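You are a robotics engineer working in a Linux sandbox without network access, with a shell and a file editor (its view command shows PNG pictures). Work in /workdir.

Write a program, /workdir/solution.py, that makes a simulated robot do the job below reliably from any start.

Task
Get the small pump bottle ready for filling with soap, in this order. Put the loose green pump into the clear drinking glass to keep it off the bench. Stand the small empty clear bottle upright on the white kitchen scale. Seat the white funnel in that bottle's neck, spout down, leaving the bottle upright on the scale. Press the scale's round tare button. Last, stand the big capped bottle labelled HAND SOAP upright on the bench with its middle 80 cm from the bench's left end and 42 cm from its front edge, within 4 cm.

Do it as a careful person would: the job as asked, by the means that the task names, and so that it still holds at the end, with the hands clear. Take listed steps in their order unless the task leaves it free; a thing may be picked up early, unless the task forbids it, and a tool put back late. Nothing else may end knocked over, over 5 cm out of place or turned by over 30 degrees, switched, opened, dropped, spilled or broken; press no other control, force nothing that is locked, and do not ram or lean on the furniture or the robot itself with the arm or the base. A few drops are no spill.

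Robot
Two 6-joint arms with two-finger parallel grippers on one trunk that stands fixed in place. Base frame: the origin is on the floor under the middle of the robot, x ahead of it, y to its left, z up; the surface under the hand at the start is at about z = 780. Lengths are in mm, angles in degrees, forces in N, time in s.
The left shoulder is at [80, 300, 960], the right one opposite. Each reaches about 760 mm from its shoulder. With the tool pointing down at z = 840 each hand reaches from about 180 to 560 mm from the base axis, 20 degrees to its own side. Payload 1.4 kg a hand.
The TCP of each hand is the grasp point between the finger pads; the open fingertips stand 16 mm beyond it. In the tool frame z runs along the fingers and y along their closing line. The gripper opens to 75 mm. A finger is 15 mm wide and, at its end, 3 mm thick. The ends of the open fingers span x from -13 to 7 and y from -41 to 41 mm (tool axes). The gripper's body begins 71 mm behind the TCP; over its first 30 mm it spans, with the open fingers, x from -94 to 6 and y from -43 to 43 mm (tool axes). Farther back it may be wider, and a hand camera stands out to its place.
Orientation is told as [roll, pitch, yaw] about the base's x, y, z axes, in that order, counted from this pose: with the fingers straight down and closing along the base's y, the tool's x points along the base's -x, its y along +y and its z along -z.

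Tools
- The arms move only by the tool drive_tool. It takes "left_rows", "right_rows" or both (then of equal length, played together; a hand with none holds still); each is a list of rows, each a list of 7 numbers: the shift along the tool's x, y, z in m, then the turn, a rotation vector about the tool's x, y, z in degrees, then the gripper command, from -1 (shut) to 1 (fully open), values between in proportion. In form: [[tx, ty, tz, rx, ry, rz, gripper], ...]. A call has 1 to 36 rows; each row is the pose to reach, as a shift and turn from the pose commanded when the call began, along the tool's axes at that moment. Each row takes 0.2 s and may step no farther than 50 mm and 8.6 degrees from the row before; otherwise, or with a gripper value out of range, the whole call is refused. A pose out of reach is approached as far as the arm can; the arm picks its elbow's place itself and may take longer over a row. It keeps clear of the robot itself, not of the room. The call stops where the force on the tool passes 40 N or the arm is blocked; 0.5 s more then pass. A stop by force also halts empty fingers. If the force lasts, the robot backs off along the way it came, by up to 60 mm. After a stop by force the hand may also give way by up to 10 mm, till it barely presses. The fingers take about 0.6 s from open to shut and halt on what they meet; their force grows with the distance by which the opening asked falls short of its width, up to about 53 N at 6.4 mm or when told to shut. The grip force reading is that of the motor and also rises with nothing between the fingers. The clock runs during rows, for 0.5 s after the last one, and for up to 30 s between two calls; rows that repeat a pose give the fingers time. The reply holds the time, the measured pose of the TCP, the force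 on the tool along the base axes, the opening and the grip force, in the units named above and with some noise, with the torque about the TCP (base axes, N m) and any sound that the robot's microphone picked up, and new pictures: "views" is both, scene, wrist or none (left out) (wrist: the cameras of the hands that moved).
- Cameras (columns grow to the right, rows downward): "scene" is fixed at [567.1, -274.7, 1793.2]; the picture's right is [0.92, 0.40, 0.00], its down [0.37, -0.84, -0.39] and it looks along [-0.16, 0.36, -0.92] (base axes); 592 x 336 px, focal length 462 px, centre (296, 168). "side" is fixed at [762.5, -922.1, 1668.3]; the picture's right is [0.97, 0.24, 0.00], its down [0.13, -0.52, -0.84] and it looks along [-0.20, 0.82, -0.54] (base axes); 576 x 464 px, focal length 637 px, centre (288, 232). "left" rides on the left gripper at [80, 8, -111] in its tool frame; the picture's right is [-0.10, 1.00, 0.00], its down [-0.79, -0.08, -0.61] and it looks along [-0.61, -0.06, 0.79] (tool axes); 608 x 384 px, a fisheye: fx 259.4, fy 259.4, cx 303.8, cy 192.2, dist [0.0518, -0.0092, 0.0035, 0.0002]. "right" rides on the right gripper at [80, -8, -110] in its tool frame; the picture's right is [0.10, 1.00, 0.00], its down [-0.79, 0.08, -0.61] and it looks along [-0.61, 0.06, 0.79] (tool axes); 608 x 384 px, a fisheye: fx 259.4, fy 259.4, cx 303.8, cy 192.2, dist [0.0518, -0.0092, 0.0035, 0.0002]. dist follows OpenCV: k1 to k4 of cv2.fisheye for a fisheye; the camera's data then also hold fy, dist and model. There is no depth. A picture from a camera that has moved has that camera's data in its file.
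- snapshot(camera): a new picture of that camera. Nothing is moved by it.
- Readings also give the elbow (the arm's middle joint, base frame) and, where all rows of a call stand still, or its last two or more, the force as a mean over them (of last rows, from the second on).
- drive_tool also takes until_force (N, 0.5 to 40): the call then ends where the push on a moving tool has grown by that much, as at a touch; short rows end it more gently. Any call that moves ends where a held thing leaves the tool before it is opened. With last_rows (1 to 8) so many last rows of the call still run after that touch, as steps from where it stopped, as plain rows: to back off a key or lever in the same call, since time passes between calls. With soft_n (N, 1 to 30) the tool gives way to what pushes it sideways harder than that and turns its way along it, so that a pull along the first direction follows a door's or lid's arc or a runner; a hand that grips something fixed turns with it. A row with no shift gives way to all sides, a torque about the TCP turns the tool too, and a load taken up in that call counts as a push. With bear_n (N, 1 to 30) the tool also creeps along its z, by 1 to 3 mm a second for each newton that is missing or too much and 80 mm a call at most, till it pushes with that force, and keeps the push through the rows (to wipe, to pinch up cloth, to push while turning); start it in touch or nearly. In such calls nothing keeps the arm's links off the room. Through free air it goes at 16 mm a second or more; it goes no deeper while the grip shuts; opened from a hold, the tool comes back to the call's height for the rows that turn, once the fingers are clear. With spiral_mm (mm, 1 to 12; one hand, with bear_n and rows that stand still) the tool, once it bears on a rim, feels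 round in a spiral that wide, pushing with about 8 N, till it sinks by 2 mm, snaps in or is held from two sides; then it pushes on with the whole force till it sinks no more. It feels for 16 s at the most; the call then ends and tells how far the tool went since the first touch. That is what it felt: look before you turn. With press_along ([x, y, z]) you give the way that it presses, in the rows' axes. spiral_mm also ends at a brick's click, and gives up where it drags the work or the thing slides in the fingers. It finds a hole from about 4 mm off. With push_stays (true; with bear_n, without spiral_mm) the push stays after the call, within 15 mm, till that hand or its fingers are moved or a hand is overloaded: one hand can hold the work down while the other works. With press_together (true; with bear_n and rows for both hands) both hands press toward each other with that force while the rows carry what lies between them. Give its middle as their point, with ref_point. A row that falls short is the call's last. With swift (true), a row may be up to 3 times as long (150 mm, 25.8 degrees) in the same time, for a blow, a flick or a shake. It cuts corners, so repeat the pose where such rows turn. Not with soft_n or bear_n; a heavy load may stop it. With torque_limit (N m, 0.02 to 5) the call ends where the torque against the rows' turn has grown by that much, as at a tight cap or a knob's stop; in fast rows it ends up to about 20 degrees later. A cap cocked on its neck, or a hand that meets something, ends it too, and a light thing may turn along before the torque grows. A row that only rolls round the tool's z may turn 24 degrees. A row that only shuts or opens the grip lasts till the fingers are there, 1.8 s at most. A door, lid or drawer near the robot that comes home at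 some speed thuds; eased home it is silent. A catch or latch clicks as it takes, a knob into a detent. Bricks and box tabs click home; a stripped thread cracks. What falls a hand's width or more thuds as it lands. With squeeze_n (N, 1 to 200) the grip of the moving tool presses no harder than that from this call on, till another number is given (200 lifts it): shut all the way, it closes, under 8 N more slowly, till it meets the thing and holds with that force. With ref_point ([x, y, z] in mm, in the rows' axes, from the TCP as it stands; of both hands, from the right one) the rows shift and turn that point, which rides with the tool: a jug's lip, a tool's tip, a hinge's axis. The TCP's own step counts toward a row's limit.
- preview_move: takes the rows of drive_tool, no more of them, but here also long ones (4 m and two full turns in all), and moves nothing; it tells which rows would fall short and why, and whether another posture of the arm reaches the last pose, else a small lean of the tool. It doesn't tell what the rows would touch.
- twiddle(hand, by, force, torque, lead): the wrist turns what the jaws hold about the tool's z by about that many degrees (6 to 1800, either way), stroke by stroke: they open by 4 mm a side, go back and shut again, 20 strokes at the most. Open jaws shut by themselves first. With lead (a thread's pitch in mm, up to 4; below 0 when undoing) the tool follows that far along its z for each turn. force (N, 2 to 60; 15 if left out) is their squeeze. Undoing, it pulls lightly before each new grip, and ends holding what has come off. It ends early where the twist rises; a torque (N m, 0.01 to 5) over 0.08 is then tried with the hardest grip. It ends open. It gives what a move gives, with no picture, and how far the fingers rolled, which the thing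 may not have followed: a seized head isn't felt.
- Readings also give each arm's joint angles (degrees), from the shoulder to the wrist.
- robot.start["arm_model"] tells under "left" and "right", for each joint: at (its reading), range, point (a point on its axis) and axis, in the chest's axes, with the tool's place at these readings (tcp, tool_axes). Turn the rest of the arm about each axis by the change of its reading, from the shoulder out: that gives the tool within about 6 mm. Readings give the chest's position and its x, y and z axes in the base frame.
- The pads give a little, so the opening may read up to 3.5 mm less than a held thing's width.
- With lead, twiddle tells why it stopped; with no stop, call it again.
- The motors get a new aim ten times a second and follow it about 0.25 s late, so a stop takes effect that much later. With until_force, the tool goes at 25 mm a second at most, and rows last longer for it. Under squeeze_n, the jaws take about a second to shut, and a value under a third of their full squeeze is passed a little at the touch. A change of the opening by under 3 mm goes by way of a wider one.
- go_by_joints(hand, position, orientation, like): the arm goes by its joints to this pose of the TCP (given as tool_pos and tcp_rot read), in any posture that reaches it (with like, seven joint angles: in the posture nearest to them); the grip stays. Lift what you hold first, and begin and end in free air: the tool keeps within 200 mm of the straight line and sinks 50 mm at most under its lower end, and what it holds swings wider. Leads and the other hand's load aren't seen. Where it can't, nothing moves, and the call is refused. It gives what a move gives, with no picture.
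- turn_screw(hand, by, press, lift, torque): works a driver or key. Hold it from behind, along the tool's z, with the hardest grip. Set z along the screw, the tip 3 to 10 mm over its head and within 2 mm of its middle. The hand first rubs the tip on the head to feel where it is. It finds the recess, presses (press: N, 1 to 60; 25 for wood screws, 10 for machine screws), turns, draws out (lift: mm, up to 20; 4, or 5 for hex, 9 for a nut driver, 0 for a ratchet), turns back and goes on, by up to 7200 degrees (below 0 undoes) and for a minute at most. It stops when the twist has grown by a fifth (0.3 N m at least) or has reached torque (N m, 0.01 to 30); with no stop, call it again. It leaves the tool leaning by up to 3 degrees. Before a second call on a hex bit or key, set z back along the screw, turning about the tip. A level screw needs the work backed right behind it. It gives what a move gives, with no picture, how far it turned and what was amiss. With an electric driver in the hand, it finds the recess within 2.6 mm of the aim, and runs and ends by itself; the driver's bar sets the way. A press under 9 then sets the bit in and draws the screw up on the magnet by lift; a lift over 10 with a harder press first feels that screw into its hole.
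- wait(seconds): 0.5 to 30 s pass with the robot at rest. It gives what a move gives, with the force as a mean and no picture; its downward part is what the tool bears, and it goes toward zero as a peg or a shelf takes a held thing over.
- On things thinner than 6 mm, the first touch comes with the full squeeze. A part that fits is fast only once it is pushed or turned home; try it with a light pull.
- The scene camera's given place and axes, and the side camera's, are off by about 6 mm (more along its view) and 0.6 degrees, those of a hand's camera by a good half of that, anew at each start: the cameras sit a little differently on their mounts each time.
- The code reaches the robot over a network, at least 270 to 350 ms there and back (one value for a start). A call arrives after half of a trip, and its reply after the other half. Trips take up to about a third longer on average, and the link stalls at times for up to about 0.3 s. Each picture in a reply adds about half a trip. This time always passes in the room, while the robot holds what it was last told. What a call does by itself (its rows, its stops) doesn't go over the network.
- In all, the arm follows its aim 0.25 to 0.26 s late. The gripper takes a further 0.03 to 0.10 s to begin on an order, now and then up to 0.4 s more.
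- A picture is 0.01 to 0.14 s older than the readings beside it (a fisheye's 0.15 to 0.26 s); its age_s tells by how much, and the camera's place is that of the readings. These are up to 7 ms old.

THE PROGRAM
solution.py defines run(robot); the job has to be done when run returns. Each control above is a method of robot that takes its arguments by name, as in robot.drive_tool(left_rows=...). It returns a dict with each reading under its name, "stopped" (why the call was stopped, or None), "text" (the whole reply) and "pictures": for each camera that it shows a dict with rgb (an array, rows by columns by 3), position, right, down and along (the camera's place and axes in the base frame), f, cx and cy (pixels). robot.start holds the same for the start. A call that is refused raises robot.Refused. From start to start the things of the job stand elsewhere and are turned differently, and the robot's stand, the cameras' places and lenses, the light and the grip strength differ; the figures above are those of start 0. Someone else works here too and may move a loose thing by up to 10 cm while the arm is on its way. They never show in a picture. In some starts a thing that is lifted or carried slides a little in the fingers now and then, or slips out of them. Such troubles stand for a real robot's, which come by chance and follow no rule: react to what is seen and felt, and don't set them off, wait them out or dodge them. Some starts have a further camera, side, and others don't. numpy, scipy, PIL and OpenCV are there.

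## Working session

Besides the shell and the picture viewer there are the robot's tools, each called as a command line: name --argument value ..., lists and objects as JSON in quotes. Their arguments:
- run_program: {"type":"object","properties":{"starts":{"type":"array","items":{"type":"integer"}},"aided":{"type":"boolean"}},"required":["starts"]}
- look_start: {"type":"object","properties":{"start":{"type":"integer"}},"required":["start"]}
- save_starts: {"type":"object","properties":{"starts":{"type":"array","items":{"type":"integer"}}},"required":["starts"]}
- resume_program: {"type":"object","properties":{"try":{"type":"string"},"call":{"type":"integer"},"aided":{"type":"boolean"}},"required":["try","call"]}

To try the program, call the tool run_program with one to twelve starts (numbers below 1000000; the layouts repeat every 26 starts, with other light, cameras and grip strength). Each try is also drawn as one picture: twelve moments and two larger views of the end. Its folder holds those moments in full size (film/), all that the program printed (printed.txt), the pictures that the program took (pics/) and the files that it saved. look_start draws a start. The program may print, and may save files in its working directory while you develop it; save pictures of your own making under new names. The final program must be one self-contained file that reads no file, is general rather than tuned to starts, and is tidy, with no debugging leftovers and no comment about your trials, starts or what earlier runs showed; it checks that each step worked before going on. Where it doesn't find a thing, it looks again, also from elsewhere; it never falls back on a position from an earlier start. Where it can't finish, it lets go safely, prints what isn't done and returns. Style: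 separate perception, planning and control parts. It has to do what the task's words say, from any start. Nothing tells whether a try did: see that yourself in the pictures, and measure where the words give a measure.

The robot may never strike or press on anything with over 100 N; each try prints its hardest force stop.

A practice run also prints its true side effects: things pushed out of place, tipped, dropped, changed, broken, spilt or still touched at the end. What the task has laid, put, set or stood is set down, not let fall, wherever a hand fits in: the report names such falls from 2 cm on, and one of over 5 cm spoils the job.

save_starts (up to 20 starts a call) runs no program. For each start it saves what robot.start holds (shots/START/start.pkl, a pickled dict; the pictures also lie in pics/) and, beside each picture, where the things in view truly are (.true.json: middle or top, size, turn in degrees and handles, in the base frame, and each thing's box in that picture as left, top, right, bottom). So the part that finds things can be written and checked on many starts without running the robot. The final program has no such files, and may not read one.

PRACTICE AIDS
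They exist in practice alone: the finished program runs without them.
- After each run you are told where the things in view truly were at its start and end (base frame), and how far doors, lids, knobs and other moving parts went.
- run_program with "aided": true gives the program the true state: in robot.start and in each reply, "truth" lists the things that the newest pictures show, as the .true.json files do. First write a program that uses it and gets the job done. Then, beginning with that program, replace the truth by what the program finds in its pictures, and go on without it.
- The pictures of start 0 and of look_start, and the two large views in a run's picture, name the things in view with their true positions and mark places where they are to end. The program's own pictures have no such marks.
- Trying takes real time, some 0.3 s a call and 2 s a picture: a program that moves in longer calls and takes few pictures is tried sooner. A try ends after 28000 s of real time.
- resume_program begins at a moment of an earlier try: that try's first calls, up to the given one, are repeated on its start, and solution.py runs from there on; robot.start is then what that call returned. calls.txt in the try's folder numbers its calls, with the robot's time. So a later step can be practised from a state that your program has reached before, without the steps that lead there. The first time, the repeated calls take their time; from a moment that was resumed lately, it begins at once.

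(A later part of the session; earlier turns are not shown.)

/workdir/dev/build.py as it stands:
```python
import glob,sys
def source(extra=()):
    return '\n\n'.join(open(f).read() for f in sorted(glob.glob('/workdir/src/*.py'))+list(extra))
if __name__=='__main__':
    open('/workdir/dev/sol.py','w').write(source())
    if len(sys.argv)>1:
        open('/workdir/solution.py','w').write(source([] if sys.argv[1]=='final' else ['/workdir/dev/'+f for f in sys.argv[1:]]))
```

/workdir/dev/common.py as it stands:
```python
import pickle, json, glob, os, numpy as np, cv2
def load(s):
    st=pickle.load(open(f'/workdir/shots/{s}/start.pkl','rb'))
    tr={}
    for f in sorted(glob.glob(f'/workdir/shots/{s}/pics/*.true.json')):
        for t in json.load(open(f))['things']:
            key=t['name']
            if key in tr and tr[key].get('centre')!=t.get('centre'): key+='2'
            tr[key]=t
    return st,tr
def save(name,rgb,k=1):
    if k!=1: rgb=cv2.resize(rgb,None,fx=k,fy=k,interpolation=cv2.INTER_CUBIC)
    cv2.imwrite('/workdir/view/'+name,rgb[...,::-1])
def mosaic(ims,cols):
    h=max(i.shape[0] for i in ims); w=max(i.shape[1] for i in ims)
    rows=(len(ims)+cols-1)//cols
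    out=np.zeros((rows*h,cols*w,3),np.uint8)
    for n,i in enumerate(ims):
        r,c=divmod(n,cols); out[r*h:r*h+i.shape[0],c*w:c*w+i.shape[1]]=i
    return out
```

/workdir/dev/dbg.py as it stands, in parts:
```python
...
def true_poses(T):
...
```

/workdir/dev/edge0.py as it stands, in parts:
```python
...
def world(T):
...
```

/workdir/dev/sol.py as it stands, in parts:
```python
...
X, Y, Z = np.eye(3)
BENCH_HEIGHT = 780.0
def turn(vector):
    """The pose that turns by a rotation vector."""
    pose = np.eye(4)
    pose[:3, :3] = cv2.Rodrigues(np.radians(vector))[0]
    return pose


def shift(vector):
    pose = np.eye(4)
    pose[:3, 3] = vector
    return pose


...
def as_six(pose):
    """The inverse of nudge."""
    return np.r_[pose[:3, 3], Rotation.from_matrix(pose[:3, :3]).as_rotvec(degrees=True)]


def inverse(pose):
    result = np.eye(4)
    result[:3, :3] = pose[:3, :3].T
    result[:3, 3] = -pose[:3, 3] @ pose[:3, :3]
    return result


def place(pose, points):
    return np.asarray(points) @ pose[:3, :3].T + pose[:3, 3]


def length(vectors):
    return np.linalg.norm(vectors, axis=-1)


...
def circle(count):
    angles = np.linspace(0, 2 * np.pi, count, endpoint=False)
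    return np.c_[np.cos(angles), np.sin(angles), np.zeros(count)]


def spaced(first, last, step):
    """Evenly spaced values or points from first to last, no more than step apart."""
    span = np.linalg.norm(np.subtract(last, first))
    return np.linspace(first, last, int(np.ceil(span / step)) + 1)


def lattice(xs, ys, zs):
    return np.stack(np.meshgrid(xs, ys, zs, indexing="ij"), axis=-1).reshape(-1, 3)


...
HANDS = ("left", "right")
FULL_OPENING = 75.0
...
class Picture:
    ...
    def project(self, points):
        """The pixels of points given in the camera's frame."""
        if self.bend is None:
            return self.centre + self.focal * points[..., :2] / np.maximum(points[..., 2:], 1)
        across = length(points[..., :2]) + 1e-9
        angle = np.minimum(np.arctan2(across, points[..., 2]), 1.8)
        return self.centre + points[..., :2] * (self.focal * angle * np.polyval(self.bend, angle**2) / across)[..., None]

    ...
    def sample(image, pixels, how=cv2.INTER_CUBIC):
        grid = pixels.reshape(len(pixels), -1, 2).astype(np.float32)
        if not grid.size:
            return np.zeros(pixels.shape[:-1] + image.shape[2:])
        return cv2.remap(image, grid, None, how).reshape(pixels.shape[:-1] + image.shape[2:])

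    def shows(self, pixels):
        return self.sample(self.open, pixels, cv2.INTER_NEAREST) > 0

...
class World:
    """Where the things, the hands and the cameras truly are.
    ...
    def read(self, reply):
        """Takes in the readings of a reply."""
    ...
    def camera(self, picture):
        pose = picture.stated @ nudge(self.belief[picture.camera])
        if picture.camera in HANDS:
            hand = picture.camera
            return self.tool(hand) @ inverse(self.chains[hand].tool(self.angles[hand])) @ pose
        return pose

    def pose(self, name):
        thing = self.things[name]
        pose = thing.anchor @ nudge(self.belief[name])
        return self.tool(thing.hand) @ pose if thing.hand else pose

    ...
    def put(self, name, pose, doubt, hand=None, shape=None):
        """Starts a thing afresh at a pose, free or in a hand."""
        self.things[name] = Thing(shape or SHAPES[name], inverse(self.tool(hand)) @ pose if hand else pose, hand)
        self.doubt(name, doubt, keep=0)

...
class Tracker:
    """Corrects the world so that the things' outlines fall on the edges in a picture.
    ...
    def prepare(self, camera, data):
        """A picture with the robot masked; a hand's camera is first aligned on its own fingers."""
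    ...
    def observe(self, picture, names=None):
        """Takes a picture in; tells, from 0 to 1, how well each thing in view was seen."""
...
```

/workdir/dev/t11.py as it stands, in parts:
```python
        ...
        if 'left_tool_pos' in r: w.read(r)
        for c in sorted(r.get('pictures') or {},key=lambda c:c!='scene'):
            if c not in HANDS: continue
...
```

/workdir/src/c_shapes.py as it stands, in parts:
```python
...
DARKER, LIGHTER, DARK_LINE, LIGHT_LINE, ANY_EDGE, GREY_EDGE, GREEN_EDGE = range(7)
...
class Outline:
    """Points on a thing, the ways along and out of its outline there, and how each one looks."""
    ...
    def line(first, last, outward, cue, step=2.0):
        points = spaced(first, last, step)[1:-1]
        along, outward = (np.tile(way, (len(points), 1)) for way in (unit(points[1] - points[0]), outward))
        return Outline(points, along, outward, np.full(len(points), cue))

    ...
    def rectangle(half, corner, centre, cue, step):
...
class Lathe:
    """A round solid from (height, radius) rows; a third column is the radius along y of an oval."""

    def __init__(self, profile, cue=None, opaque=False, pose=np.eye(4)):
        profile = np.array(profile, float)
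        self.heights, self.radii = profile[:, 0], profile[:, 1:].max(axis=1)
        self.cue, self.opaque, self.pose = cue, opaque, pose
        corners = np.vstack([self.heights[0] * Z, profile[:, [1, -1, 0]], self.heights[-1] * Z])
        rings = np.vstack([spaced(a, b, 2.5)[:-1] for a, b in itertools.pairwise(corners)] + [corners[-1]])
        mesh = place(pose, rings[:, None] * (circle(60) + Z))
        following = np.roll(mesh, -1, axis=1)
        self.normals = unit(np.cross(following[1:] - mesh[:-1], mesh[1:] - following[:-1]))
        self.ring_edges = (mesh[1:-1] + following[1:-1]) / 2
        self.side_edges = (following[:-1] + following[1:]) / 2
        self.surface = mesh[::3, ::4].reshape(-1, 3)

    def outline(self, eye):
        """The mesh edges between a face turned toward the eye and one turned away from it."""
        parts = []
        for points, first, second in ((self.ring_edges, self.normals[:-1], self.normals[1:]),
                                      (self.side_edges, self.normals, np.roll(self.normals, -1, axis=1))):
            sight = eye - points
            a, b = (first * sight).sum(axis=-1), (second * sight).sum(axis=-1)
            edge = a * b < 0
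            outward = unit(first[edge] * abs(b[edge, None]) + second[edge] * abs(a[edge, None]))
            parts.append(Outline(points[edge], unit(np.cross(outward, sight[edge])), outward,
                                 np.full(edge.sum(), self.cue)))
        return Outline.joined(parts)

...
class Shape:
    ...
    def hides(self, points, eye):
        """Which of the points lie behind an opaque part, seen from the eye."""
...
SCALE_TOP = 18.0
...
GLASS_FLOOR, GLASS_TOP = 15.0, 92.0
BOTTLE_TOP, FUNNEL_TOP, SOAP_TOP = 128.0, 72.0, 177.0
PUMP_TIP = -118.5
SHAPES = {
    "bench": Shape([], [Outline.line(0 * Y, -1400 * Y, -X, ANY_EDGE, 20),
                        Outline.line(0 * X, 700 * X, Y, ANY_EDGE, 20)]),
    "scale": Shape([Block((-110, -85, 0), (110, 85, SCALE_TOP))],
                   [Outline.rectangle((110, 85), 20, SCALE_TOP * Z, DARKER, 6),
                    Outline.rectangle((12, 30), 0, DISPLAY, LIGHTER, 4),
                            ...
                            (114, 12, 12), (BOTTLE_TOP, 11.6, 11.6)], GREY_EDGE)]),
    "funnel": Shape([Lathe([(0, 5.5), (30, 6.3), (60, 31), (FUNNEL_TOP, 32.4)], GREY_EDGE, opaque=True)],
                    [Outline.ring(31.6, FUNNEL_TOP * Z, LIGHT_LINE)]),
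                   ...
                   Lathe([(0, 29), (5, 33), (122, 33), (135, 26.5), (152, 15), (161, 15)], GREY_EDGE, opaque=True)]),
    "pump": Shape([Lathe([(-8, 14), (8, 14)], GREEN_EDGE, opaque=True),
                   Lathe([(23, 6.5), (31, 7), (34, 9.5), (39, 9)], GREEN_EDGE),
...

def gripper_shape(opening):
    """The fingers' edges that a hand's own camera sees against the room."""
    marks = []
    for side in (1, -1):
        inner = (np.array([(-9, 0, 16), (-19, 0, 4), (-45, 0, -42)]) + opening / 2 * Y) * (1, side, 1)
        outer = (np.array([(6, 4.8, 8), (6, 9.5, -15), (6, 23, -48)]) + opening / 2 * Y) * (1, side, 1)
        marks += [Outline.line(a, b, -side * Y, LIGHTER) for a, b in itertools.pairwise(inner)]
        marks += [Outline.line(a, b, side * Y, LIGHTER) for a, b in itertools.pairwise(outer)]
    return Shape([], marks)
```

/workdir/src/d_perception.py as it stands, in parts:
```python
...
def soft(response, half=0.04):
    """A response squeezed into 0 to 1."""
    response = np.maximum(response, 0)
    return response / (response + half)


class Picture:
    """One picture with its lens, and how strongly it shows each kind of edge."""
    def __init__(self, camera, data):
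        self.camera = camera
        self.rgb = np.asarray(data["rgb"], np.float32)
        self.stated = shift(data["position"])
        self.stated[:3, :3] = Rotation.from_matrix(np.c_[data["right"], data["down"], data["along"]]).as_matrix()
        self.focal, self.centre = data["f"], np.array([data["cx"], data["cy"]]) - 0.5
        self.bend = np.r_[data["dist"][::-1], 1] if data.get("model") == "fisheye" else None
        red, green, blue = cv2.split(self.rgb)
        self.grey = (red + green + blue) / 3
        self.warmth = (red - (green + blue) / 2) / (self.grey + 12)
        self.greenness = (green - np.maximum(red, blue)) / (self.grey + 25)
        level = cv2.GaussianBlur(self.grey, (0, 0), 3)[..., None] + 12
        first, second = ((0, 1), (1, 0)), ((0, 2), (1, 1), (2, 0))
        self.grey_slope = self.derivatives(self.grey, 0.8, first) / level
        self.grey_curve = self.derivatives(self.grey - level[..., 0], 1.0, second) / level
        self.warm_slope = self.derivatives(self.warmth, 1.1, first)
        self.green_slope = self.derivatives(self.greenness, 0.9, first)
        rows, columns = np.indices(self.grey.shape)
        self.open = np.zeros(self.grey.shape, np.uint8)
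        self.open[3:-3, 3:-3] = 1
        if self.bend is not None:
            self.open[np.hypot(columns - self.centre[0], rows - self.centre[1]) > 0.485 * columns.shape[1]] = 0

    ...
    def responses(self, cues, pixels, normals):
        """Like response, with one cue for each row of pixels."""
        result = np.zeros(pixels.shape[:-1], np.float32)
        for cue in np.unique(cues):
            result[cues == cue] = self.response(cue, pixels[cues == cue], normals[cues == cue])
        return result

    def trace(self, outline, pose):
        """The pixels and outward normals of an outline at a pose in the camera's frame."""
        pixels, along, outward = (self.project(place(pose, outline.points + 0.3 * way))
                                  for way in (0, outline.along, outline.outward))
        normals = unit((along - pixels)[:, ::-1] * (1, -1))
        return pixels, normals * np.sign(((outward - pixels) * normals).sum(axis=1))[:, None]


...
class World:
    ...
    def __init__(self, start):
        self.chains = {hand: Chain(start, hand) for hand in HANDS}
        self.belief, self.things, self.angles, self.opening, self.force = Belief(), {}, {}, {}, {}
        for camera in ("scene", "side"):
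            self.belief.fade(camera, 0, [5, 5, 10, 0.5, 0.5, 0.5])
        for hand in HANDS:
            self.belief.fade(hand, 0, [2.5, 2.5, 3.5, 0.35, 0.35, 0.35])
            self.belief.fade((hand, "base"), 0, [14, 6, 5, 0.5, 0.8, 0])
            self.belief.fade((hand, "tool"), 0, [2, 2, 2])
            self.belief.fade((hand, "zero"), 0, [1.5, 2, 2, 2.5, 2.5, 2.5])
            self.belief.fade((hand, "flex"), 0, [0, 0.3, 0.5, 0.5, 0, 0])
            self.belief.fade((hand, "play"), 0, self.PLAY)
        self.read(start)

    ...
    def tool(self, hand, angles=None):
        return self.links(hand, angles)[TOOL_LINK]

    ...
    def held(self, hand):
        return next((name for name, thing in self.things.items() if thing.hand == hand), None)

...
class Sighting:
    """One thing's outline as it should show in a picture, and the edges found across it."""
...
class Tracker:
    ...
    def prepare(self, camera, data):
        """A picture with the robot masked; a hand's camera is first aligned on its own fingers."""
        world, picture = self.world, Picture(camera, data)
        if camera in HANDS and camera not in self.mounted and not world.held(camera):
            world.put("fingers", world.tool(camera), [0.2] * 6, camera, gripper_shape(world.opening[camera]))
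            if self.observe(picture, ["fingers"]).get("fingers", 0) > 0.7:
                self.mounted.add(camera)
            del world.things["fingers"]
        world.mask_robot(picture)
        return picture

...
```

View /workdir/view/a.png

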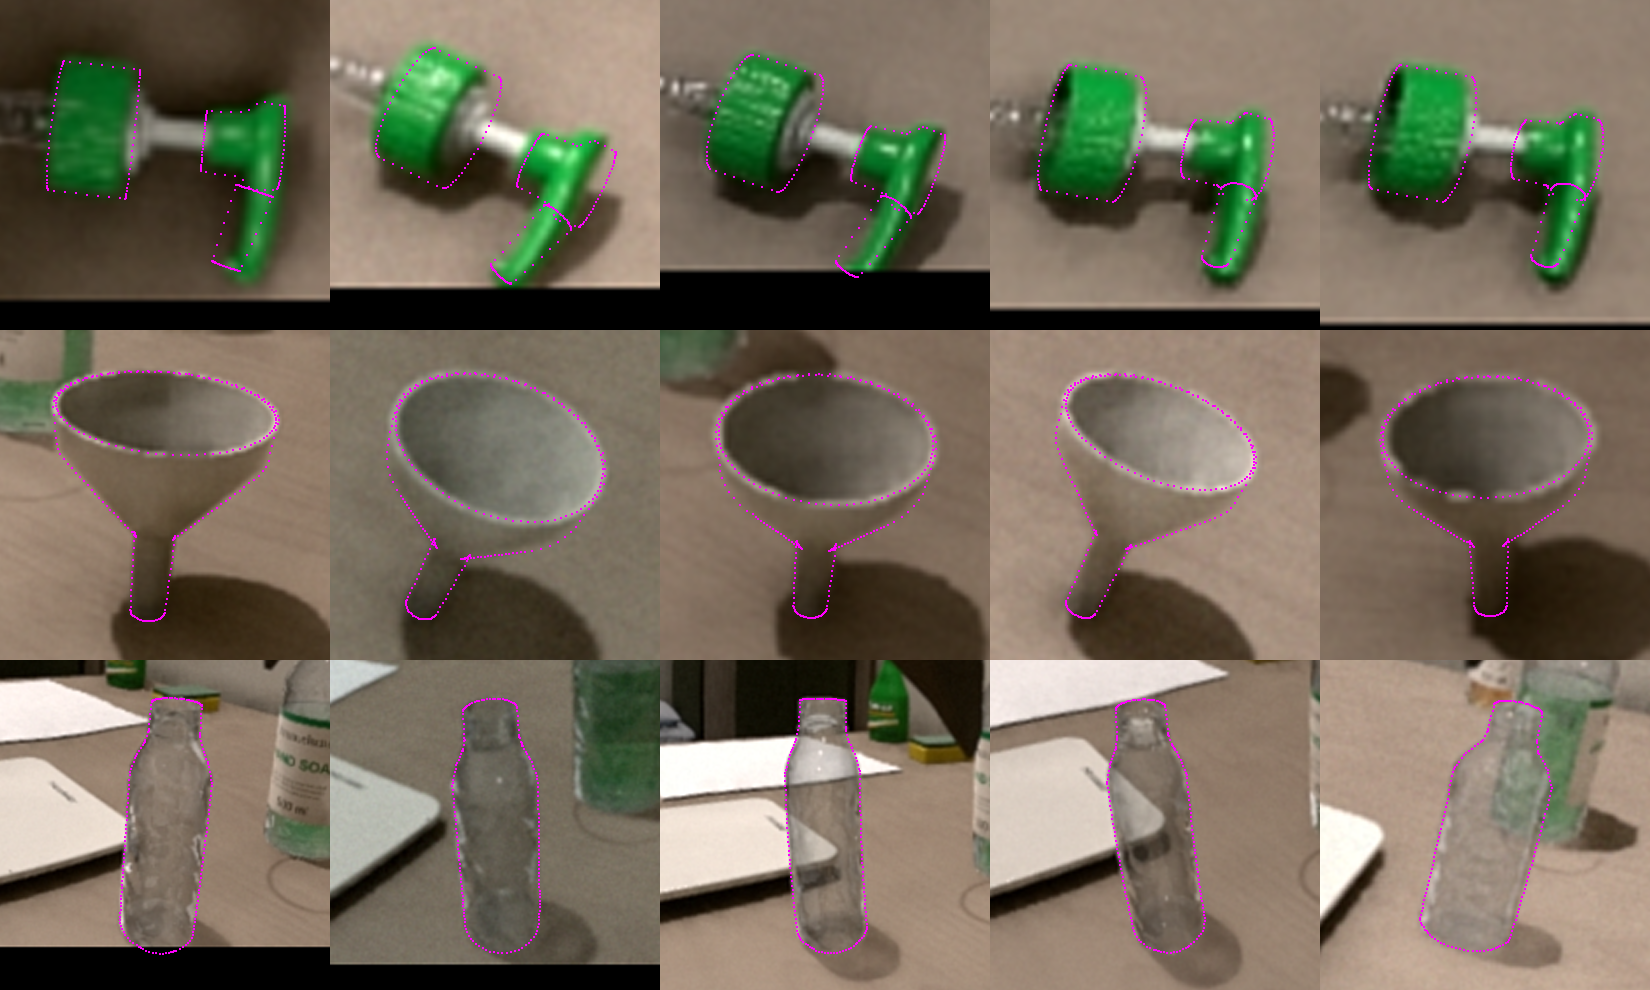

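```bash
cd /workdir/src; python - <<'E'
s=open('c_shapes.py').read()
s=s.replace('''opaque=False, pose=np.eye(4)):''','''opaque=False, pose=np.eye(4), outlined_below=np.inf):''')
s=s.replace('self.cue, self.opaque, self.pose = cue, opaque, pose','self.cue, self.opaque, self.pose, self.outlined_below = cue, opaque, pose, outlined_below')
s=s.replace('edge = a * b < 0','edge = (a * b < 0) & (points[..., 2] < self.outlined_below)')
s=s.replace('''[(0, 5.5), (30, 6.3), (60, 31), (FUNNEL_TOP, 32.4)], GREY_EDGE, opaque=True)],''','''[(0, 5.3), (30, 6.4), (60, 30.5), (FUNNEL_TOP, 32.4)], GREY_EDGE, opaque=True,
                           outlined_below=62)],''')
a=s.index('    "pump": Shape');b=s.index('}\n\n\ndef gripper_shape')
s=s[:a]+'''    "pump": Shape([Lathe([(-8, 13.8), (4.5, 14), (6.5, 11.5)], GREEN_EDGE, opaque=True),
                   Lathe([(24, 5.8), (31, 6.8), (34, 9), (36.5, 9), (38.5, 6)], GREEN_EDGE, opaque=True),
                   Lathe([(4, 4), (29.5, 3.2)], GREEN_EDGE, opaque=True, pose=shift(37.5 * Z) @ turn(101 * Y)),
                   Lathe([(PUMP_TIP, 2), (-36, 2), (-25, 5), (24, 5)])]),
'''+s[b:]
open('c_shapes.py','w').write(s)
E
cd ../dev; python build.py; cat > t14.py <<'E'
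from dbg import *
S=sorted(int(d) for d in os.listdir('/workdir/shots'));A={};M=[]
np.set_printoptions(precision=3)
for s in S:
    st,T=load(s);P=true_poses(T);w=World(st);tr=Tracker(w)
    for h in HANDS: tr.prepare(h,st['pictures'][h]);M.append(np.r_[w.belief[h],h in tr.mounted])
    for n,p in P.items(): w.put(n,p,[.4,.4,.3,.1,.1,.3])
    for cam in ('scene','side'):
        pic=tr.prepare(cam,st['pictures'][cam]);tr.observe(pic);back=inverse(w.camera(pic))
        busy=cv2.GaussianBlur(length(pic.grey_curve),(0,0),1.2)
        F=np.dstack([np.log(pic.grey+12),pic.warmth,pic.greenness,busy])
        def get(pts):
            q=pic.project(place(back,pts));k=pic.shows(q)
            return np.median(pic.sample(F,q[k]),0) if k.mean()>.4 else None
        b=get(lattice(spaced(300,750,15),spaced(-350,350,15),[780]));A.setdefault((cam,'bench'),[]).append(b)
        disc=lambda r,z:np.vstack([circle(12)*r*f+z*Z for f in(.5,1)])
        for key,n,pts in [('scale','scale',disc(60,18)),('cap','soap',disc(9,177)),('liquid','soap',disc(24,105)),('funnel','funnel',disc(22,72)),('glass','glass',disc(25,91)),('bottle','bottle',np.vstack([disc(10,z) for z in(20,60,100)])),('pump','pump',disc(5,0))]:
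            if n in P and (v:=get(place(w.pose(n),pts))) is not None: A.setdefault((cam,key),[]).append(np.r_[(v-b)[:3],v[3],v[3]/b[3]])
M=np.array(M);print(M[::2].mean(0),M[1::2].mean(0),M.std(0))
for k in sorted(A): print(k,len(A[k]),*np.percentile([a for a in A[k] if a is not None],[3,50,97],axis=0).T)
E
python t14.py
```

```text
Traceback (most recent call last):
  File "/workdir/dev/t14.py", line 18, in <module>
    if n in P and (v:=get(place(w.pose(n),pts))) is not None: A.setdefault((cam,key),[]).append(np.r_[(v-b)[:3],v[3],v[3]/b[3]])
                                                                                                       ~^~
TypeError: unsupported operand type(s) for -: 'float' and 'NoneType'
```

```bash
cd /workdir/dev; export OMP_NUM_THREADS=1; sed -i 's/if n in P and (v/if b is not None and n in P and (v/' t14.py; python t14.py
```

```text
[-0.466 -0.346  0.851  0.113 -0.028  0.049  1.   ] [ 0.213 -1.687  3.25   0.169  0.015 -0.043  0.983] [1.837 2.064 4.532 0.077 0.102 0.088 0.091]
('scene', 'bench') 60 [4.715 4.855 5.077] [0.034 0.138 0.24 ] [-0.148 -0.072 -0.014] [0.005 0.008 0.012]
('scene', 'bottle') 60 [-0.283 -0.136 -0.066] [-0.072 -0.051 -0.023] [0.021 0.036 0.048] [0.036 0.056 0.094] [ 4.242  7.041 12.464]
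('scene', 'cap') 60 [0.416 0.524 0.64 ] [-0.14  -0.111 -0.079] [0.018 0.072 0.086] [0.014 0.023 0.059] [1.576 2.868 8.013]
('scene', 'funnel') 58 [-0.441 -0.17  -0.069] [-0.087 -0.07  -0.04 ] [0.045 0.059 0.065] [0.014 0.023 0.039] [1.755 2.66  5.015]
('scene', 'glass') 58 [-0.787 -0.072  0.038] [-0.022 -0.     0.097] [-0.03   0.001  0.018] [0.016 0.028 0.06 ] [ 1.952  3.488 10.028]
('scene', 'liquid') 60 [-0.62  -0.429  0.12 ] [-0.277 -0.21  -0.124] [0.109 0.224 0.293] [0.041 0.066 0.135] [ 4.19  7.89 17.61]
('scene', 'pump') 55 [-0.68  -0.493 -0.21 ] [-1.299 -1.02  -0.696] [0.736 0.966 1.232] [0.063 0.088 0.146] [ 7.225 11.155 19.829]
('scene', 'scale') 58 [-0.396  0.462  0.586] [-0.13  -0.112 -0.075] [0.01  0.07  0.081] [0.001 0.003 0.012] [0.198 0.374 1.226]
('side', 'bench') 60 [4.625 4.802 5.035] [0.062 0.154 0.245] [-0.131 -0.078 -0.027] [0.005 0.008 0.013]
('side', 'bottle') 58 [-0.327 -0.148  0.058] [-0.084 -0.048 -0.004] [0.007 0.035 0.053] [0.022 0.043 0.064] [ 2.656  4.442 10.909]
('side', 'cap') 58 [0.482 0.568 0.736] [-0.143 -0.118 -0.092] [0.04  0.077 0.09 ] [0.006 0.014 0.058] [0.723 1.677 7.444]
('side', 'funnel') 56 [-0.706  0.043  0.155] [-0.107 -0.088  0.031] [0.033 0.065 0.077] [0.01  0.015 0.028] [1.14  1.819 3.431]
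('side', 'glass') 50 [-0.832 -0.01   0.125] [-0.122 -0.002  0.13 ] [-0.05  -0.001  0.067] [0.007 0.014 0.066] [0.909 1.735 7.654]
('side', 'liquid') 58 [-0.656 -0.406 -0.221] [-0.281 -0.234 -0.19 ] [0.147 0.243 0.316] [0.029 0.039 0.057] [2.832 4.679 8.281]
('side', 'pump') 54 [-1.218 -0.804 -0.223] [-0.977 -0.564 -0.142] [0.136 0.642 1.007] [0.072 0.167 0.247] [ 7.65  19.074 32.475]
('side', 'scale') 50 [-0.313  0.489  0.696] [-0.138 -0.119 -0.081] [0.032 0.072 0.085] [0.002 0.004 0.022] [0.189 0.441 2.094]
```

```bash
cd /workdir/src; python - <<'E'
s=open('c_shapes.py').read()
s=s.replace('''    marks = []
    for side in (1, -1):''','''    marks = [Outline.line(*np.array(ends) * (1, 1 if hand == "right" else -1, 1), Z, LIGHTER)
             for ends in ([(6, -22, -63), (6, -7, -63)], [(6, 0, -73), (6, 17, -73)])]
    for side in (1, -1):''').replace('def gripper_shape(opening):','def gripper_shape(hand):').replace('''"""The fingers' edges''','''"""The open gripper's edges''')
s=s.replace("]) + opening / 2 * Y)","]) + FULL_OPENING / 2 * Y)")
open('c_shapes.py','w').write(s)
s=open('d_perception.py').read()
s=s.replace('gripper_shape(world.opening[camera])','gripper_shape(camera)').replace('and not world.held(camera):','and world.opening[camera] > FULL_OPENING - 0.5:')
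open('d_perception.py','w').write(s)
E
cd ../dev; python build.py; export OMP_NUM_THREADS=1; cat > t15.py <<'E'
from dbg import *
S=sorted(int(d) for d in os.listdir('/workdir/shots'));np.set_printoptions(precision=2)
for h in HANDS:
  A={};M=[];R={}
  for s in S:
    st,T=load(s);w=World(st);tr=Tracker(w);tr.prepare(h,st['pictures'][h]);M.append(np.r_[w.belief[h],h in tr.mounted])
    if h not in tr.mounted: continue
    pic=Picture(h,st['pictures'][h]);rel=inverse(w.camera(pic))@w.tool(h);nom=inverse(pic.stated)@w.tool(h)
    for i,m in enumerate(gripper_shape(h).marks):
        px,nr=pic.trace(m,rel);sg=Sighting(px,nr,m.cues,np.zeros((len(px),1)),np.ones(len(px)),pic,np.zeros(1))
        p0=pic.project(place(nom,m.points));sl=((pic.project(place(nom,m.points+m.outward))-p0)*nr).sum(1)
        A.setdefault(i,[]).append((((px-p0)*nr).sum(1)+sg.found)/sl);R.setdefault(i,[]).append(sg.found)
  print(h,np.mean(M,0),np.std(M,0))
  for i,m in enumerate(gripper_shape(h).marks):
    a=np.mean(A[i],0);t=np.linspace(0,1,len(a)+2)[1:-1];f=np.polyfit(t,a,1);print(m.points[0].round(),m.points[-1].round(),np.polyval(f,[0,1]),np.std(a-np.polyval(f,t)).round(2),np.median(R[i]).round(2),np.std(R[i],0).mean().round(2))
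E
python t15.py
```

```text
left [-0.45  0.72 -1.3   0.16 -0.04  0.01  0.93] [1.71 2.07 4.51 0.08 0.09 0.07 0.25]
[  6.  20. -63.] [  6.   9. -63.] [1.68 1.68] 0.01 1.66 0.62
[  6.  -2. -73.] [  6. -15. -73.] [1.41 1.4 ] 0.0 0.96 0.27
[-10.  38.  14.] [-18.  38.   6.] [-0.98 -0.86] 0.01 -0.89 0.37
[-20.  38.   2.] [-44.  38. -40.] [-1.05 -0.58] 0.16 -0.83 0.58
[ 6. 43.  6.] [  6.  47. -13.] [-0.46 -0.39] 0.17 -1.54 0.24
[  6.  48. -17.] [  6.  60. -46.] [0.49 0.81] 0.03 -0.22 0.23
[-10. -38.  14.] [-18. -38.   6.] [ 0.08 -0.11] 0.03 -1.62 0.9
[-20. -38.   2.] [-44. -38. -40.] [-0.07  1.09] 0.03 -0.55 0.32
[  6. -43.   6.] [  6. -47. -13.] [-1.21 -1.38] 0.15 -0.9 0.55
[  6. -48. -17.] [  6. -60. -46.] [-0.44 -0.31] 0.05 0.08 0.39
right [ 0.21 -0.84  1.46  0.2   0.03 -0.    0.97] [1.89 1.8  4.49 0.07 0.1  0.07 0.18]
[  6. -20. -63.] [  6.  -9. -63.] [-1.46 -1.48] 0.03 1.3 0.84
[  6.   2. -73.] [  6.  15. -73.] [-1.77 -1.84] 0.01 0.58 0.31
[-10.  38.  14.] [-18.  38.   6.] [-1.44 -1.19] 0.03 -1.69 0.69
[-20.  38.   2.] [-44.  38. -40.] [-1.17  0.09] 0.04 -0.58 0.41
[ 6. 43.  6.] [  6.  47. -13.] [-1.25 -1.3 ] 0.16 -0.93 0.27
[  6.  48. -17.] [  6.  60. -46.] [-0.93 -0.63] 0.03 0.13 0.3
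[-10. -38.  14.] [-18. -38.   6.] [-1.03 -0.74] 0.07 -0.86 0.79
[-20. -38.   2.] [-44. -38. -40.] [-1.   -0.63] 0.1 -0.84 0.82
[  6. -43.   6.] [  6. -47. -13.] [-1.17 -1.13] 0.17 -1.39 0.26
[  6. -48. -17.] [  6. -60. -46.] [-0.74 -0.58] 0.04 -0.17 0.65
```

```bash
cd /workdir/src; python - <<'E'
s=open('d_perception.py').read()
s=s.replace('''        level = cv2.GaussianBlur(self.grey, (0, 0), 3)[..., None] + 12
''','''        local = cv2.GaussianBlur(self.grey, (0, 0), 3)
        level = cv2.blur(cv2.dilate(local, np.ones((9, 9))), (5, 5))[..., None] * 0.9 + 12
''').replace('self.grey - level[..., 0]','self.grey - local')
open('d_perception.py','w').write(s)
s=open('c_shapes.py').read()
s=s.replace('[(-9, 0, 16), (-19, 0, 4), (-45, 0, -42)]','[(-9, 0.65, 16), (-19, 0.6, 4), (-45, -0.1, -42)]').replace('[(6, 4.8, 8), (6, 9.5, -15), (6, 23, -48)]','[(6, 3.9, 8), (6, 8.4, -13.5), (6, 22.9, -48)]')
open('c_shapes.py','w').write(s)
E
cd ../dev; python build.py; export OMP_NUM_THREADS=1; python t15.py
```

```text
left [-0.39  0.85 -1.47  0.03 -0.01  0.07  1.  ] [1.73 2.06 4.65 0.09 0.1  0.09 0.  ]
[  6.  20. -63.] [  6.   9. -63.] [1.72 1.72] 0.01 0.79 0.5
[  6.  -2. -73.] [  6. -15. -73.] [1.44 1.43] 0.0 0.06 0.27
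[-10.  38.  14.] [-18.  38.   6.] [-0.18 -0.12] 0.0 0.04 0.24
[-20.  38.   2.] [-44.  37. -40.] [-0.2  -0.68] 0.08 -0.36 0.51
[ 6. 42.  6.] [  6.  45. -12.] [0.61 0.14] 0.06 -0.4 0.16
[  6.  47. -15.] [  6.  60. -46.] [0.94 0.9 ] 0.02 -0.05 0.22
[-10. -38.  14.] [-18. -38.   6.] [0.52 0.56] 0.06 -0.41 0.54
[-20. -38.   2.] [-44. -37. -40.] [0.53 1.05] 0.02 0.05 0.26
[  6. -42.   6.] [  6. -45. -12.] [-0.19 -0.66] 0.07 -0.23 0.57
[  6. -47. -15.] [  6. -60. -46.] [ 0.09 -0.07] 0.05 0.1 0.36
right [ 0.15 -0.75  1.39  0.06 -0.   -0.07  1.  ] [1.91 1.8  4.58 0.07 0.11 0.07 0.  ]
[  6. -20. -63.] [  6.  -9. -63.] [-1.42 -1.42] 0.04 0.46 0.83
[  6.   2. -73.] [  6.  15. -73.] [-1.72 -1.77] 0.01 -0.18 0.3
[-10.  38.  14.] [-18.  38.   6.] [-0.58 -0.42] 0.02 -0.43 0.33
[-20.  38.   2.] [-44.  37. -40.] [-0.36  0.19] 0.04 0.06 0.39
[ 6. 42.  6.] [  6.  45. -12.] [-0.24 -0.79] 0.07 -0.22 0.2
[  6.  47. -15.] [  6.  60. -46.] [-0.53 -0.62] 0.03 0.14 0.32
[-10. -38.  14.] [-18. -38.   6.] [-0.46 -0.2 ] 0.11 0.05 0.77
[-20. -38.   2.] [-44. -37. -40.] [-0.44 -0.85] 0.11 -0.34 0.82
[  6. -42.   6.] [  6. -45. -12.] [ 0.07 -0.43] 0.07 -0.34 0.15
[  6. -47. -15.] [  6. -60. -46.] [-0.12 -0.33] 0.06 -0.07 0.65
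```

```bash
cd /workdir/src; sed -i 's/\[2.5, 2.5, 3.5, 0.35, 0.35, 0.35\]/[2, 2, 4.5, 0.35, 0.35, 0.35]/' d_perception.py
cat >> c_shapes.py <<'E'


def disc(radius, *heights):
    return np.vstack([circle(count) * radius * share + height * Z
                      for height in heights for count, share in ((3, 0.45), (8, 1))])


@dataclass
class Look:
    """How a thing rests on the bench, how its turn matters, and the tints on and around it."""
    patches: list
    rest: np.ndarray = field(default_factory=lambda: np.eye(4))
    turns: tuple = (0,)
    grid: float = 4.0


AROUND_SCALE = Outline.rectangle((122, 97), 0, SCALE_TOP * Z, DARKER, 40).points
LOOKS = {
    "scale": Look([("white", disc(72, SCALE_TOP)), ("white", lattice((-92, 92), (-72, 72), [SCALE_TOP])),
                   ("not white", AROUND_SCALE)], turns=range(0, 360, 4), grid=6),
    "soap": Look([("white", disc(9, SOAP_TOP)), ("greenish", disc(25, 105))]),
    "pump": Look([("green", 0 * Z[None]), ("green", [(0, 0, 30), (10, 0, 35), (20, 0, 33)]),
                  ("not green", [(0, 0, -20), (-26, 0, 0), (-22, 0, 25), (0, 0, 55), (26, 0, 8)])],
                 rest=shift(14 * Z) @ turn(87 * X) @ turn(196 * Z), turns=range(0, 360, 10)),
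    "funnel": Look([("grey", disc(22, FUNNEL_TOP)), ("busy", 31 * circle(12) + FUNNEL_TOP * Z),
                    ("not white", 38 * circle(12) + FUNNEL_TOP * Z)]),
    "glass": Look([("busy", 38 * circle(12) + GLASS_TOP * Z), ("not grey", disc(24, GLASS_TOP))]),
    "bottle": Look([("busy", disc(12, 20, 60, 100)), ("grey", disc(12, 20, 60, 100)),
                    ("not white", disc(12, 20, 60, 100))], turns=range(0, 180, 45)),
}
E
cat > e_finder.py <<'E'
def ramp(values, low, high):
    return np.clip((values - low) / (high - low), 0, 1).astype(np.float32)


class Finder:
    """Searches one picture for things whose place is not known."""

    WORK_AREA = (150.0, -550.0), (900.0, 550.0)

    def __init__(self, world, picture):
        self.world, self.picture = world, picture
        camera = world.camera(picture)
        self.eye, self.back = camera[:3, 3], inverse(camera)
        busy = cv2.GaussianBlur(length(picture.grey_curve), (0, 0), 1.2)
        light, warmth, green = (cv2.GaussianBlur(image, (0, 0), 1.0)
                                for image in (np.log(picture.grey + 12), picture.warmth, picture.greenness))
        bench = self.pixels(lattice(spaced(350, 750, 12), spaced(-350, 350, 12), [BENCH_HEIGHT]))
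        bench = bench[picture.shows(bench)]
        usual = [np.median(picture.sample(image, bench) if len(bench) > 50 else image)
                 for image in (light, warmth, green, busy)]
        light, warmth, green, busy = light - usual[0], warmth - usual[1], green - usual[2], busy - usual[3]
        grey = ramp(-warmth, 0.01, 0.045) * ramp(-green, -0.15, -0.1) * ramp(light, -1.3, -0.9)
        self.tints = {"grey": grey, "white": grey * ramp(light, -0.1, 0.3), "greenish": ramp(green, 0.08, 0.18),
                      "green": ramp(green, 0.25, 0.55), "busy": ramp(busy, 0.004, 0.03)}
        self.tints.update({"not " + name: 1 - tint for name, tint in self.tints.items()})

    def pixels(self, points):
        return self.picture.project(place(self.back, points))

    def rate(self, name, look, rest, spots):
        """How much the picture looks like the thing resting so at each of the spots."""
        picture, scores = self.picture, np.ones(len(spots))
        for tint, points in look.patches:
            alive = scores > 0.15
            pixels = self.pixels(spots[alive, None] + place(rest, points))
            values = picture.sample(self.tints[tint], pixels, cv2.INTER_LINEAR)
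            scores[alive] *= np.where(picture.shows(pixels), values, 0.4).mean(axis=1)
        scores[scores < 0.15] = 0
        alive = np.flatnonzero(scores)
        tiles = (spots[alive] // (0.15 * (self.eye[2] - BENCH_HEIGHT))) @ (1000, 1, 0)
        for tile in np.unique(tiles):
            group = alive[tiles == tile]
            pose = shift(spots[group].mean(axis=0)) @ rest
            eye = place(inverse(pose), self.eye)
            outline = SHAPES[name].outline(eye)
            pixels, normals = picture.trace(outline, self.back @ pose)
            keep = np.unique(pixels // max(2, np.ptp(pixels, axis=0).max() / 25), axis=0, return_index=True)[1]
            keep = keep[~SHAPES[name].hides(outline.points[keep], eye)]
            pixels = self.pixels(place(rest, outline.points[keep])[:, None] + spots[group])
            edges = soft(picture.responses(outline.cues[keep], pixels, normals[keep, None]), 0.05)
            scores[group] = np.sqrt(scores[group]) * np.where(picture.shows(pixels), edges, 0.25).mean(axis=0)
        return scores

    def find(self, name, look, near=None, within=np.inf, height=BENCH_HEIGHT):
        """The likeliest distinct poses of a thing with their scores, best first."""
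        (x0, y0), (x1, y1) = self.WORK_AREA
        spots = lattice(spaced(x0, x1, look.grid), spaced(y0, y1, look.grid), [height])
        if near is not None:
            spots = spots[length(spots[:, :2] - near[:2]) < within]
        tint, points = look.patches[0]
        pixels = self.pixels(spots[:, None] + place(look.rest, points))
        first = self.picture.sample(self.tints[tint], pixels, cv2.INTER_LINEAR) * self.picture.shows(pixels)
        spots = spots[first.mean(axis=1) > 0.3]
        if not len(spots):
            return []
        scores = np.array([self.rate(name, look, turn(angle * Z) @ look.rest, spots) for angle in look.turns])
        found = []
        while len(found) < 4 and scores.max() > 0:
            which, spot = np.unravel_index(scores.argmax(), scores.shape)
            found.append(self.refine(name, look, look.turns[which], spots[spot]))
            scores[:, length(spots - spots[spot]) < 30] = 0
        return sorted(found, key=lambda result: -result[0])

    def refine(self, name, look, angle, spot):
        steps = np.linspace(-look.grid, look.grid, 7)
        spots = spot + lattice(steps, steps, [0])
        results = []
        for extra in np.linspace(-0.5, 0.5, 5) * look.turns[1] if len(look.turns) > 1 else [0]:
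            rest = turn((angle + extra) * Z) @ look.rest
            scores = self.rate(name, look, rest, spots)
            results.append((scores.max(), shift(spots[scores.argmax()]) @ rest))
        return max(results, key=lambda result: result[0])
E
cd ../dev; python build.py; export OMP_NUM_THREADS=1; cat > t16.py <<'E'
from dbg import *
import sys
from multiprocessing import Pool
S=sorted(int(d) for d in os.listdir('/workdir/shots'));cam=sys.argv[1];names=sys.argv[2:] or list(LOOKS)
def one(s):
    cv2.setNumThreads(1)
    st,T=load(s);P=true_poses(T);w=World(st);tr=Tracker(w);out=[]
    pic=tr.prepare(cam,st['pictures'][cam]);f=Finder(w,pic)
    for n in names:
        if n not in P: continue
        vis=pic.shows(f.pixels(place(P[n],np.vstack([p for _,p in LOOKS[n].patches])))).mean()
        t=time.time();R=f.find(n,LOOKS[n]);t=time.time()-t
        ok=[length(p[:2,3]-P[n][:2,3])<(35 if cam=='scene' else 50) and (n not in('scale','pump') or length(as_six(inverse(p)@P[n])[3:])<25) for _,p in R]
        good=max([r[0] for r,o in zip(R,ok) if o],default=0);bad=[(round(r[0],2),place(inverse(P['scale']),r[1][:3,3])[:2]+[480,280]) for r,o in zip(R,ok) if not o]
        out.append((n,s,vis,good,bad[0] if bad else (0,0),t))
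    return out
with Pool(2) as p: O=sum(p.map(one,S),[])
np.set_printoptions(precision=2)
for n in names:
    A=[o for o in O if o[0]==n];V=[o for o in A if o[2]>.9]
    print(n,len(V),'good',np.percentile([o[3] for o in V],[0,10,50]),'bad',np.percentile([o[4][0] for o in A],[50,90,100]),'t',np.mean([o[5] for o in A]).round(2))
    for o in V:
        if o[3]<o[4][0]*1.25: print('   ',o[1],round(o[3],2),o[4][0],np.round(o[4][1]))
E
python t16.py scene
```

```text
multiprocessing.pool.RemoteTraceback: 
"""
Traceback (most recent call last):
  File "/workdir/dev/t16.py", line 12, in one
    t=time.time();R=f.find(n,LOOKS[n]);t=time.time()-t
                    ~~~~~~^^^^^^^^^^^^
  File "/workdir/dev/sol.py", line 878, in find
    first = self.picture.sample(self.tints[tint], pixels, cv2.INTER_LINEAR) * self.picture.shows(pixels)
            ~~~~~~~~~~~~~~~~~~~^^^^^^^^^^^^^^^^^^^^^^^^^^^^^^^^^^^^^^^^^^^^
  File "/workdir/dev/sol.py", line 448, in sample
    return cv2.remap(image, grid, None, how).reshape(pixels.shape[:-1] + image.shape[2:])
           ~~~~~~~~~^^^^^^^^^^^^^^^^^^^^^^^^
cv2.error: OpenCV(4.12.0) /io/opencv/modules/imgproc/src/imgwarp.cpp:1713: error: (-215:Assertion failed) dst.cols < SHRT_MAX && dst.rows < SHRT_MAX && src.cols < SHRT_MAX && src.rows < SHRT_MAX in function 'remap'

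"""

The above exception was the direct cause of the following exception:

Traceback (most recent call last):
  File "/workdir/dev/t16.py", line 17, in <module>
    with Pool(2) as p: O=sum(p.map(one,S),[])
                             ~~~~~^^^^^^^
cv2.error: OpenCV(4.12.0) /io/opencv/modules/imgproc/src/imgwarp.cpp:1713: error: (-215:Assertion failed) dst.cols < SHRT_MAX && dst.rows < SHRT_MAX && src.cols < SHRT_MAX && src.rows < SHRT_MAX in function 'remap'
```

```bash
cd /workdir/dev; cat > ed.py <<'E'
def sub(f,*pairs):
    f='/workdir/src/'+f if not f.startswith('/') else f
    s=open(f).read()
    for a,b in zip(pairs[::2],pairs[1::2]):
        assert s.count(a)==1,(s.count(a),a)
        s=s.replace(a,b)
    open(f,'w').write(s)
def between(f,a,b,new):
    f='/workdir/src/'+f if not f.startswith('/') else f
    s=open(f).read();assert s.count(a)==1,(s.count(a),a);i=s.index(a);j=s.index(b,i+1) if b else len(s)
    open(f,'w').write(s[:i]+new+s[j:])
E
python - <<'E'
from ed import *
between('d_perception.py','        grid = pixels.reshape(len','    def shows','''        count = pixels.size // 2
        grid = np.zeros((count // 256 + 1, 256, 2), np.float32)
        grid.reshape(-1, 2)[:count] = pixels.reshape(-1, 2)
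        values = cv2.remap(image, grid, None, how).reshape((-1,) + image.shape[2:])
        return values[:count].reshape(pixels.shape[:-1] + image.shape[2:])

''')
E
python build.py; export OMP_NUM_THREADS=1; python t16.py scene
```

```text
scale 41 good [0.43 0.55 0.7 ] bad [0.27 0.32 0.37] t 1.34
soap 60 good [0.   0.52 0.61] bad [0.14 0.19 0.36] t 0.08
    51 0 0.21 [ -29. -169.]
    77 0 0.15 [419. 246.]
    103 0 0.12 [433. 259.]
pump 41 good [0.65 0.76 0.81] bad [0.64 0.69 0.76] t 0.11
    0 0.78 0.64 [413. -79.]
    2 0.81 0.69 [419. -67.]
    5 0.84 0.69 [406. -76.]
    8 0.81 0.68 [417. -79.]
    10 0.78 0.69 [413. -70.]
    11 0.85 0.76 [419. -61.]
    12 0.83 0.67 [410. -70.]
    14 0.83 0.73 [412. -79.]
    15 0.8 0.68 [415. -81.]
    21 0.65 0.66 [405. -59.]
    22 0.78 0.64 [404. -81.]
    23 0.76 0.68 [403. -79.]
    26 0.82 0.71 [409. -83.]
    28 0.77 0.64 [423. -74.]
    33 0.82 0.68 [416. -61.]
    34 0.77 0.68 [418. -73.]
    36 0.78 0.71 [404. -64.]
    40 0.8 0.66 [415. -71.]
    41 0.82 0.69 [409. -73.]
    45 0.82 0.66 [416. -75.]
    48 0.81 0.65 [413. -70.]
    49 0.8 0.75 [411. -64.]
    62 0.8 0.64 [422. -79.]
    73 0.81 0.69 [413. -80.]
    125 0.7 0.68 [429. -85.]
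funnel 54 good [0.61 0.72 0.8 ] bad [0.39 0.52 0.59] t 0.13
    99 0.63 0.52 [103.  63.]
glass 53 good [0.44 0.67 0.81] bad [0.4  0.49 0.58] t 0.11
    41 0.44 0.46 [720. 118.]
bottle 60 good [0.   0.   0.46] bad [0.45 0.53 0.62] t 0.64
    0 0 0.45 [214. -27.]
    1 0.45 0.49 [114.  93.]
    2 0.38 0.41 [ 904. -230.]
    3 0.44 0.5 [164.  11.]
    5 0.47 0.45 [535.   4.]
    6 0.47 0.44 [137.  81.]
    7 0.44 0.45 [165.  79.]
    8 0.47 0.44 [180. -49.]
    10 0 0.62 [194. 145.]
    11 0 0.45 [196. 105.]
    12 0.5 0.41 [127. 159.]
    13 0.52 0.45 [137. 117.]
    14 0 0.55 [ 904. -246.]
    15 0.34 0.45 [391. 211.]
    17 0.44 0.44 [152.  29.]
    18 0.52 0.47 [202. 214.]
    19 0.46 0.46 [163.  71.]
    20 0.5 0.45 [ 78. 183.]
    21 0.51 0.49 [53. 62.]
    22 0.37 0.53 [191. -46.]
    23 0.42 0.49 [127. -35.]
    24 0.51 0.44 [143.  93.]
    25 0.45 0.48 [212. 114.]
    26 0.45 0.42 [214.  70.]
    28 0.45 0.48 [396. 214.]
    29 0.45 0.54 [149.  83.]
    30 0.58 0.49 [193. 286.]
    34 0.48 0.45 [616. -76.]
    35 0.5 0.49 [190. 191.]
    36 0 0.51 [208. 124.]
    37 0.47 0.42 [163. 189.]
    38 0 0.42 [132. 117.]
    39 0.53 0.44 [206.  96.]
    40 0.36 0.4 [ 211. -254.]
    41 0 0.52 [ 903. -241.]
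    42 0.44 0.45 [98. 51.]
    43 0.5 0.42 [129. 109.]
    44 0.53 0.45 [ 904. -243.]
    45 0.41 0.48 [157. -58.]
    46 0.5 0.42 [199.  62.]
    48 0.43 0.48 [212. -22.]
    49 0 0.57 [ 587. -337.]
    50 0.43 0.48 [144. 221.]
    51 0.37 0.45 [ -21. -117.]
    73 0.5 0.49 [222.  45.]
    77 0.4 0.46 [ 575. -326.]
    88 0 0.58 [170. 156.]
    99 0.46 0.49 [549.  19.]
    103 0 0.54 [ 591. -344.]
    125 0.53 0.46 [218. -15.]
```

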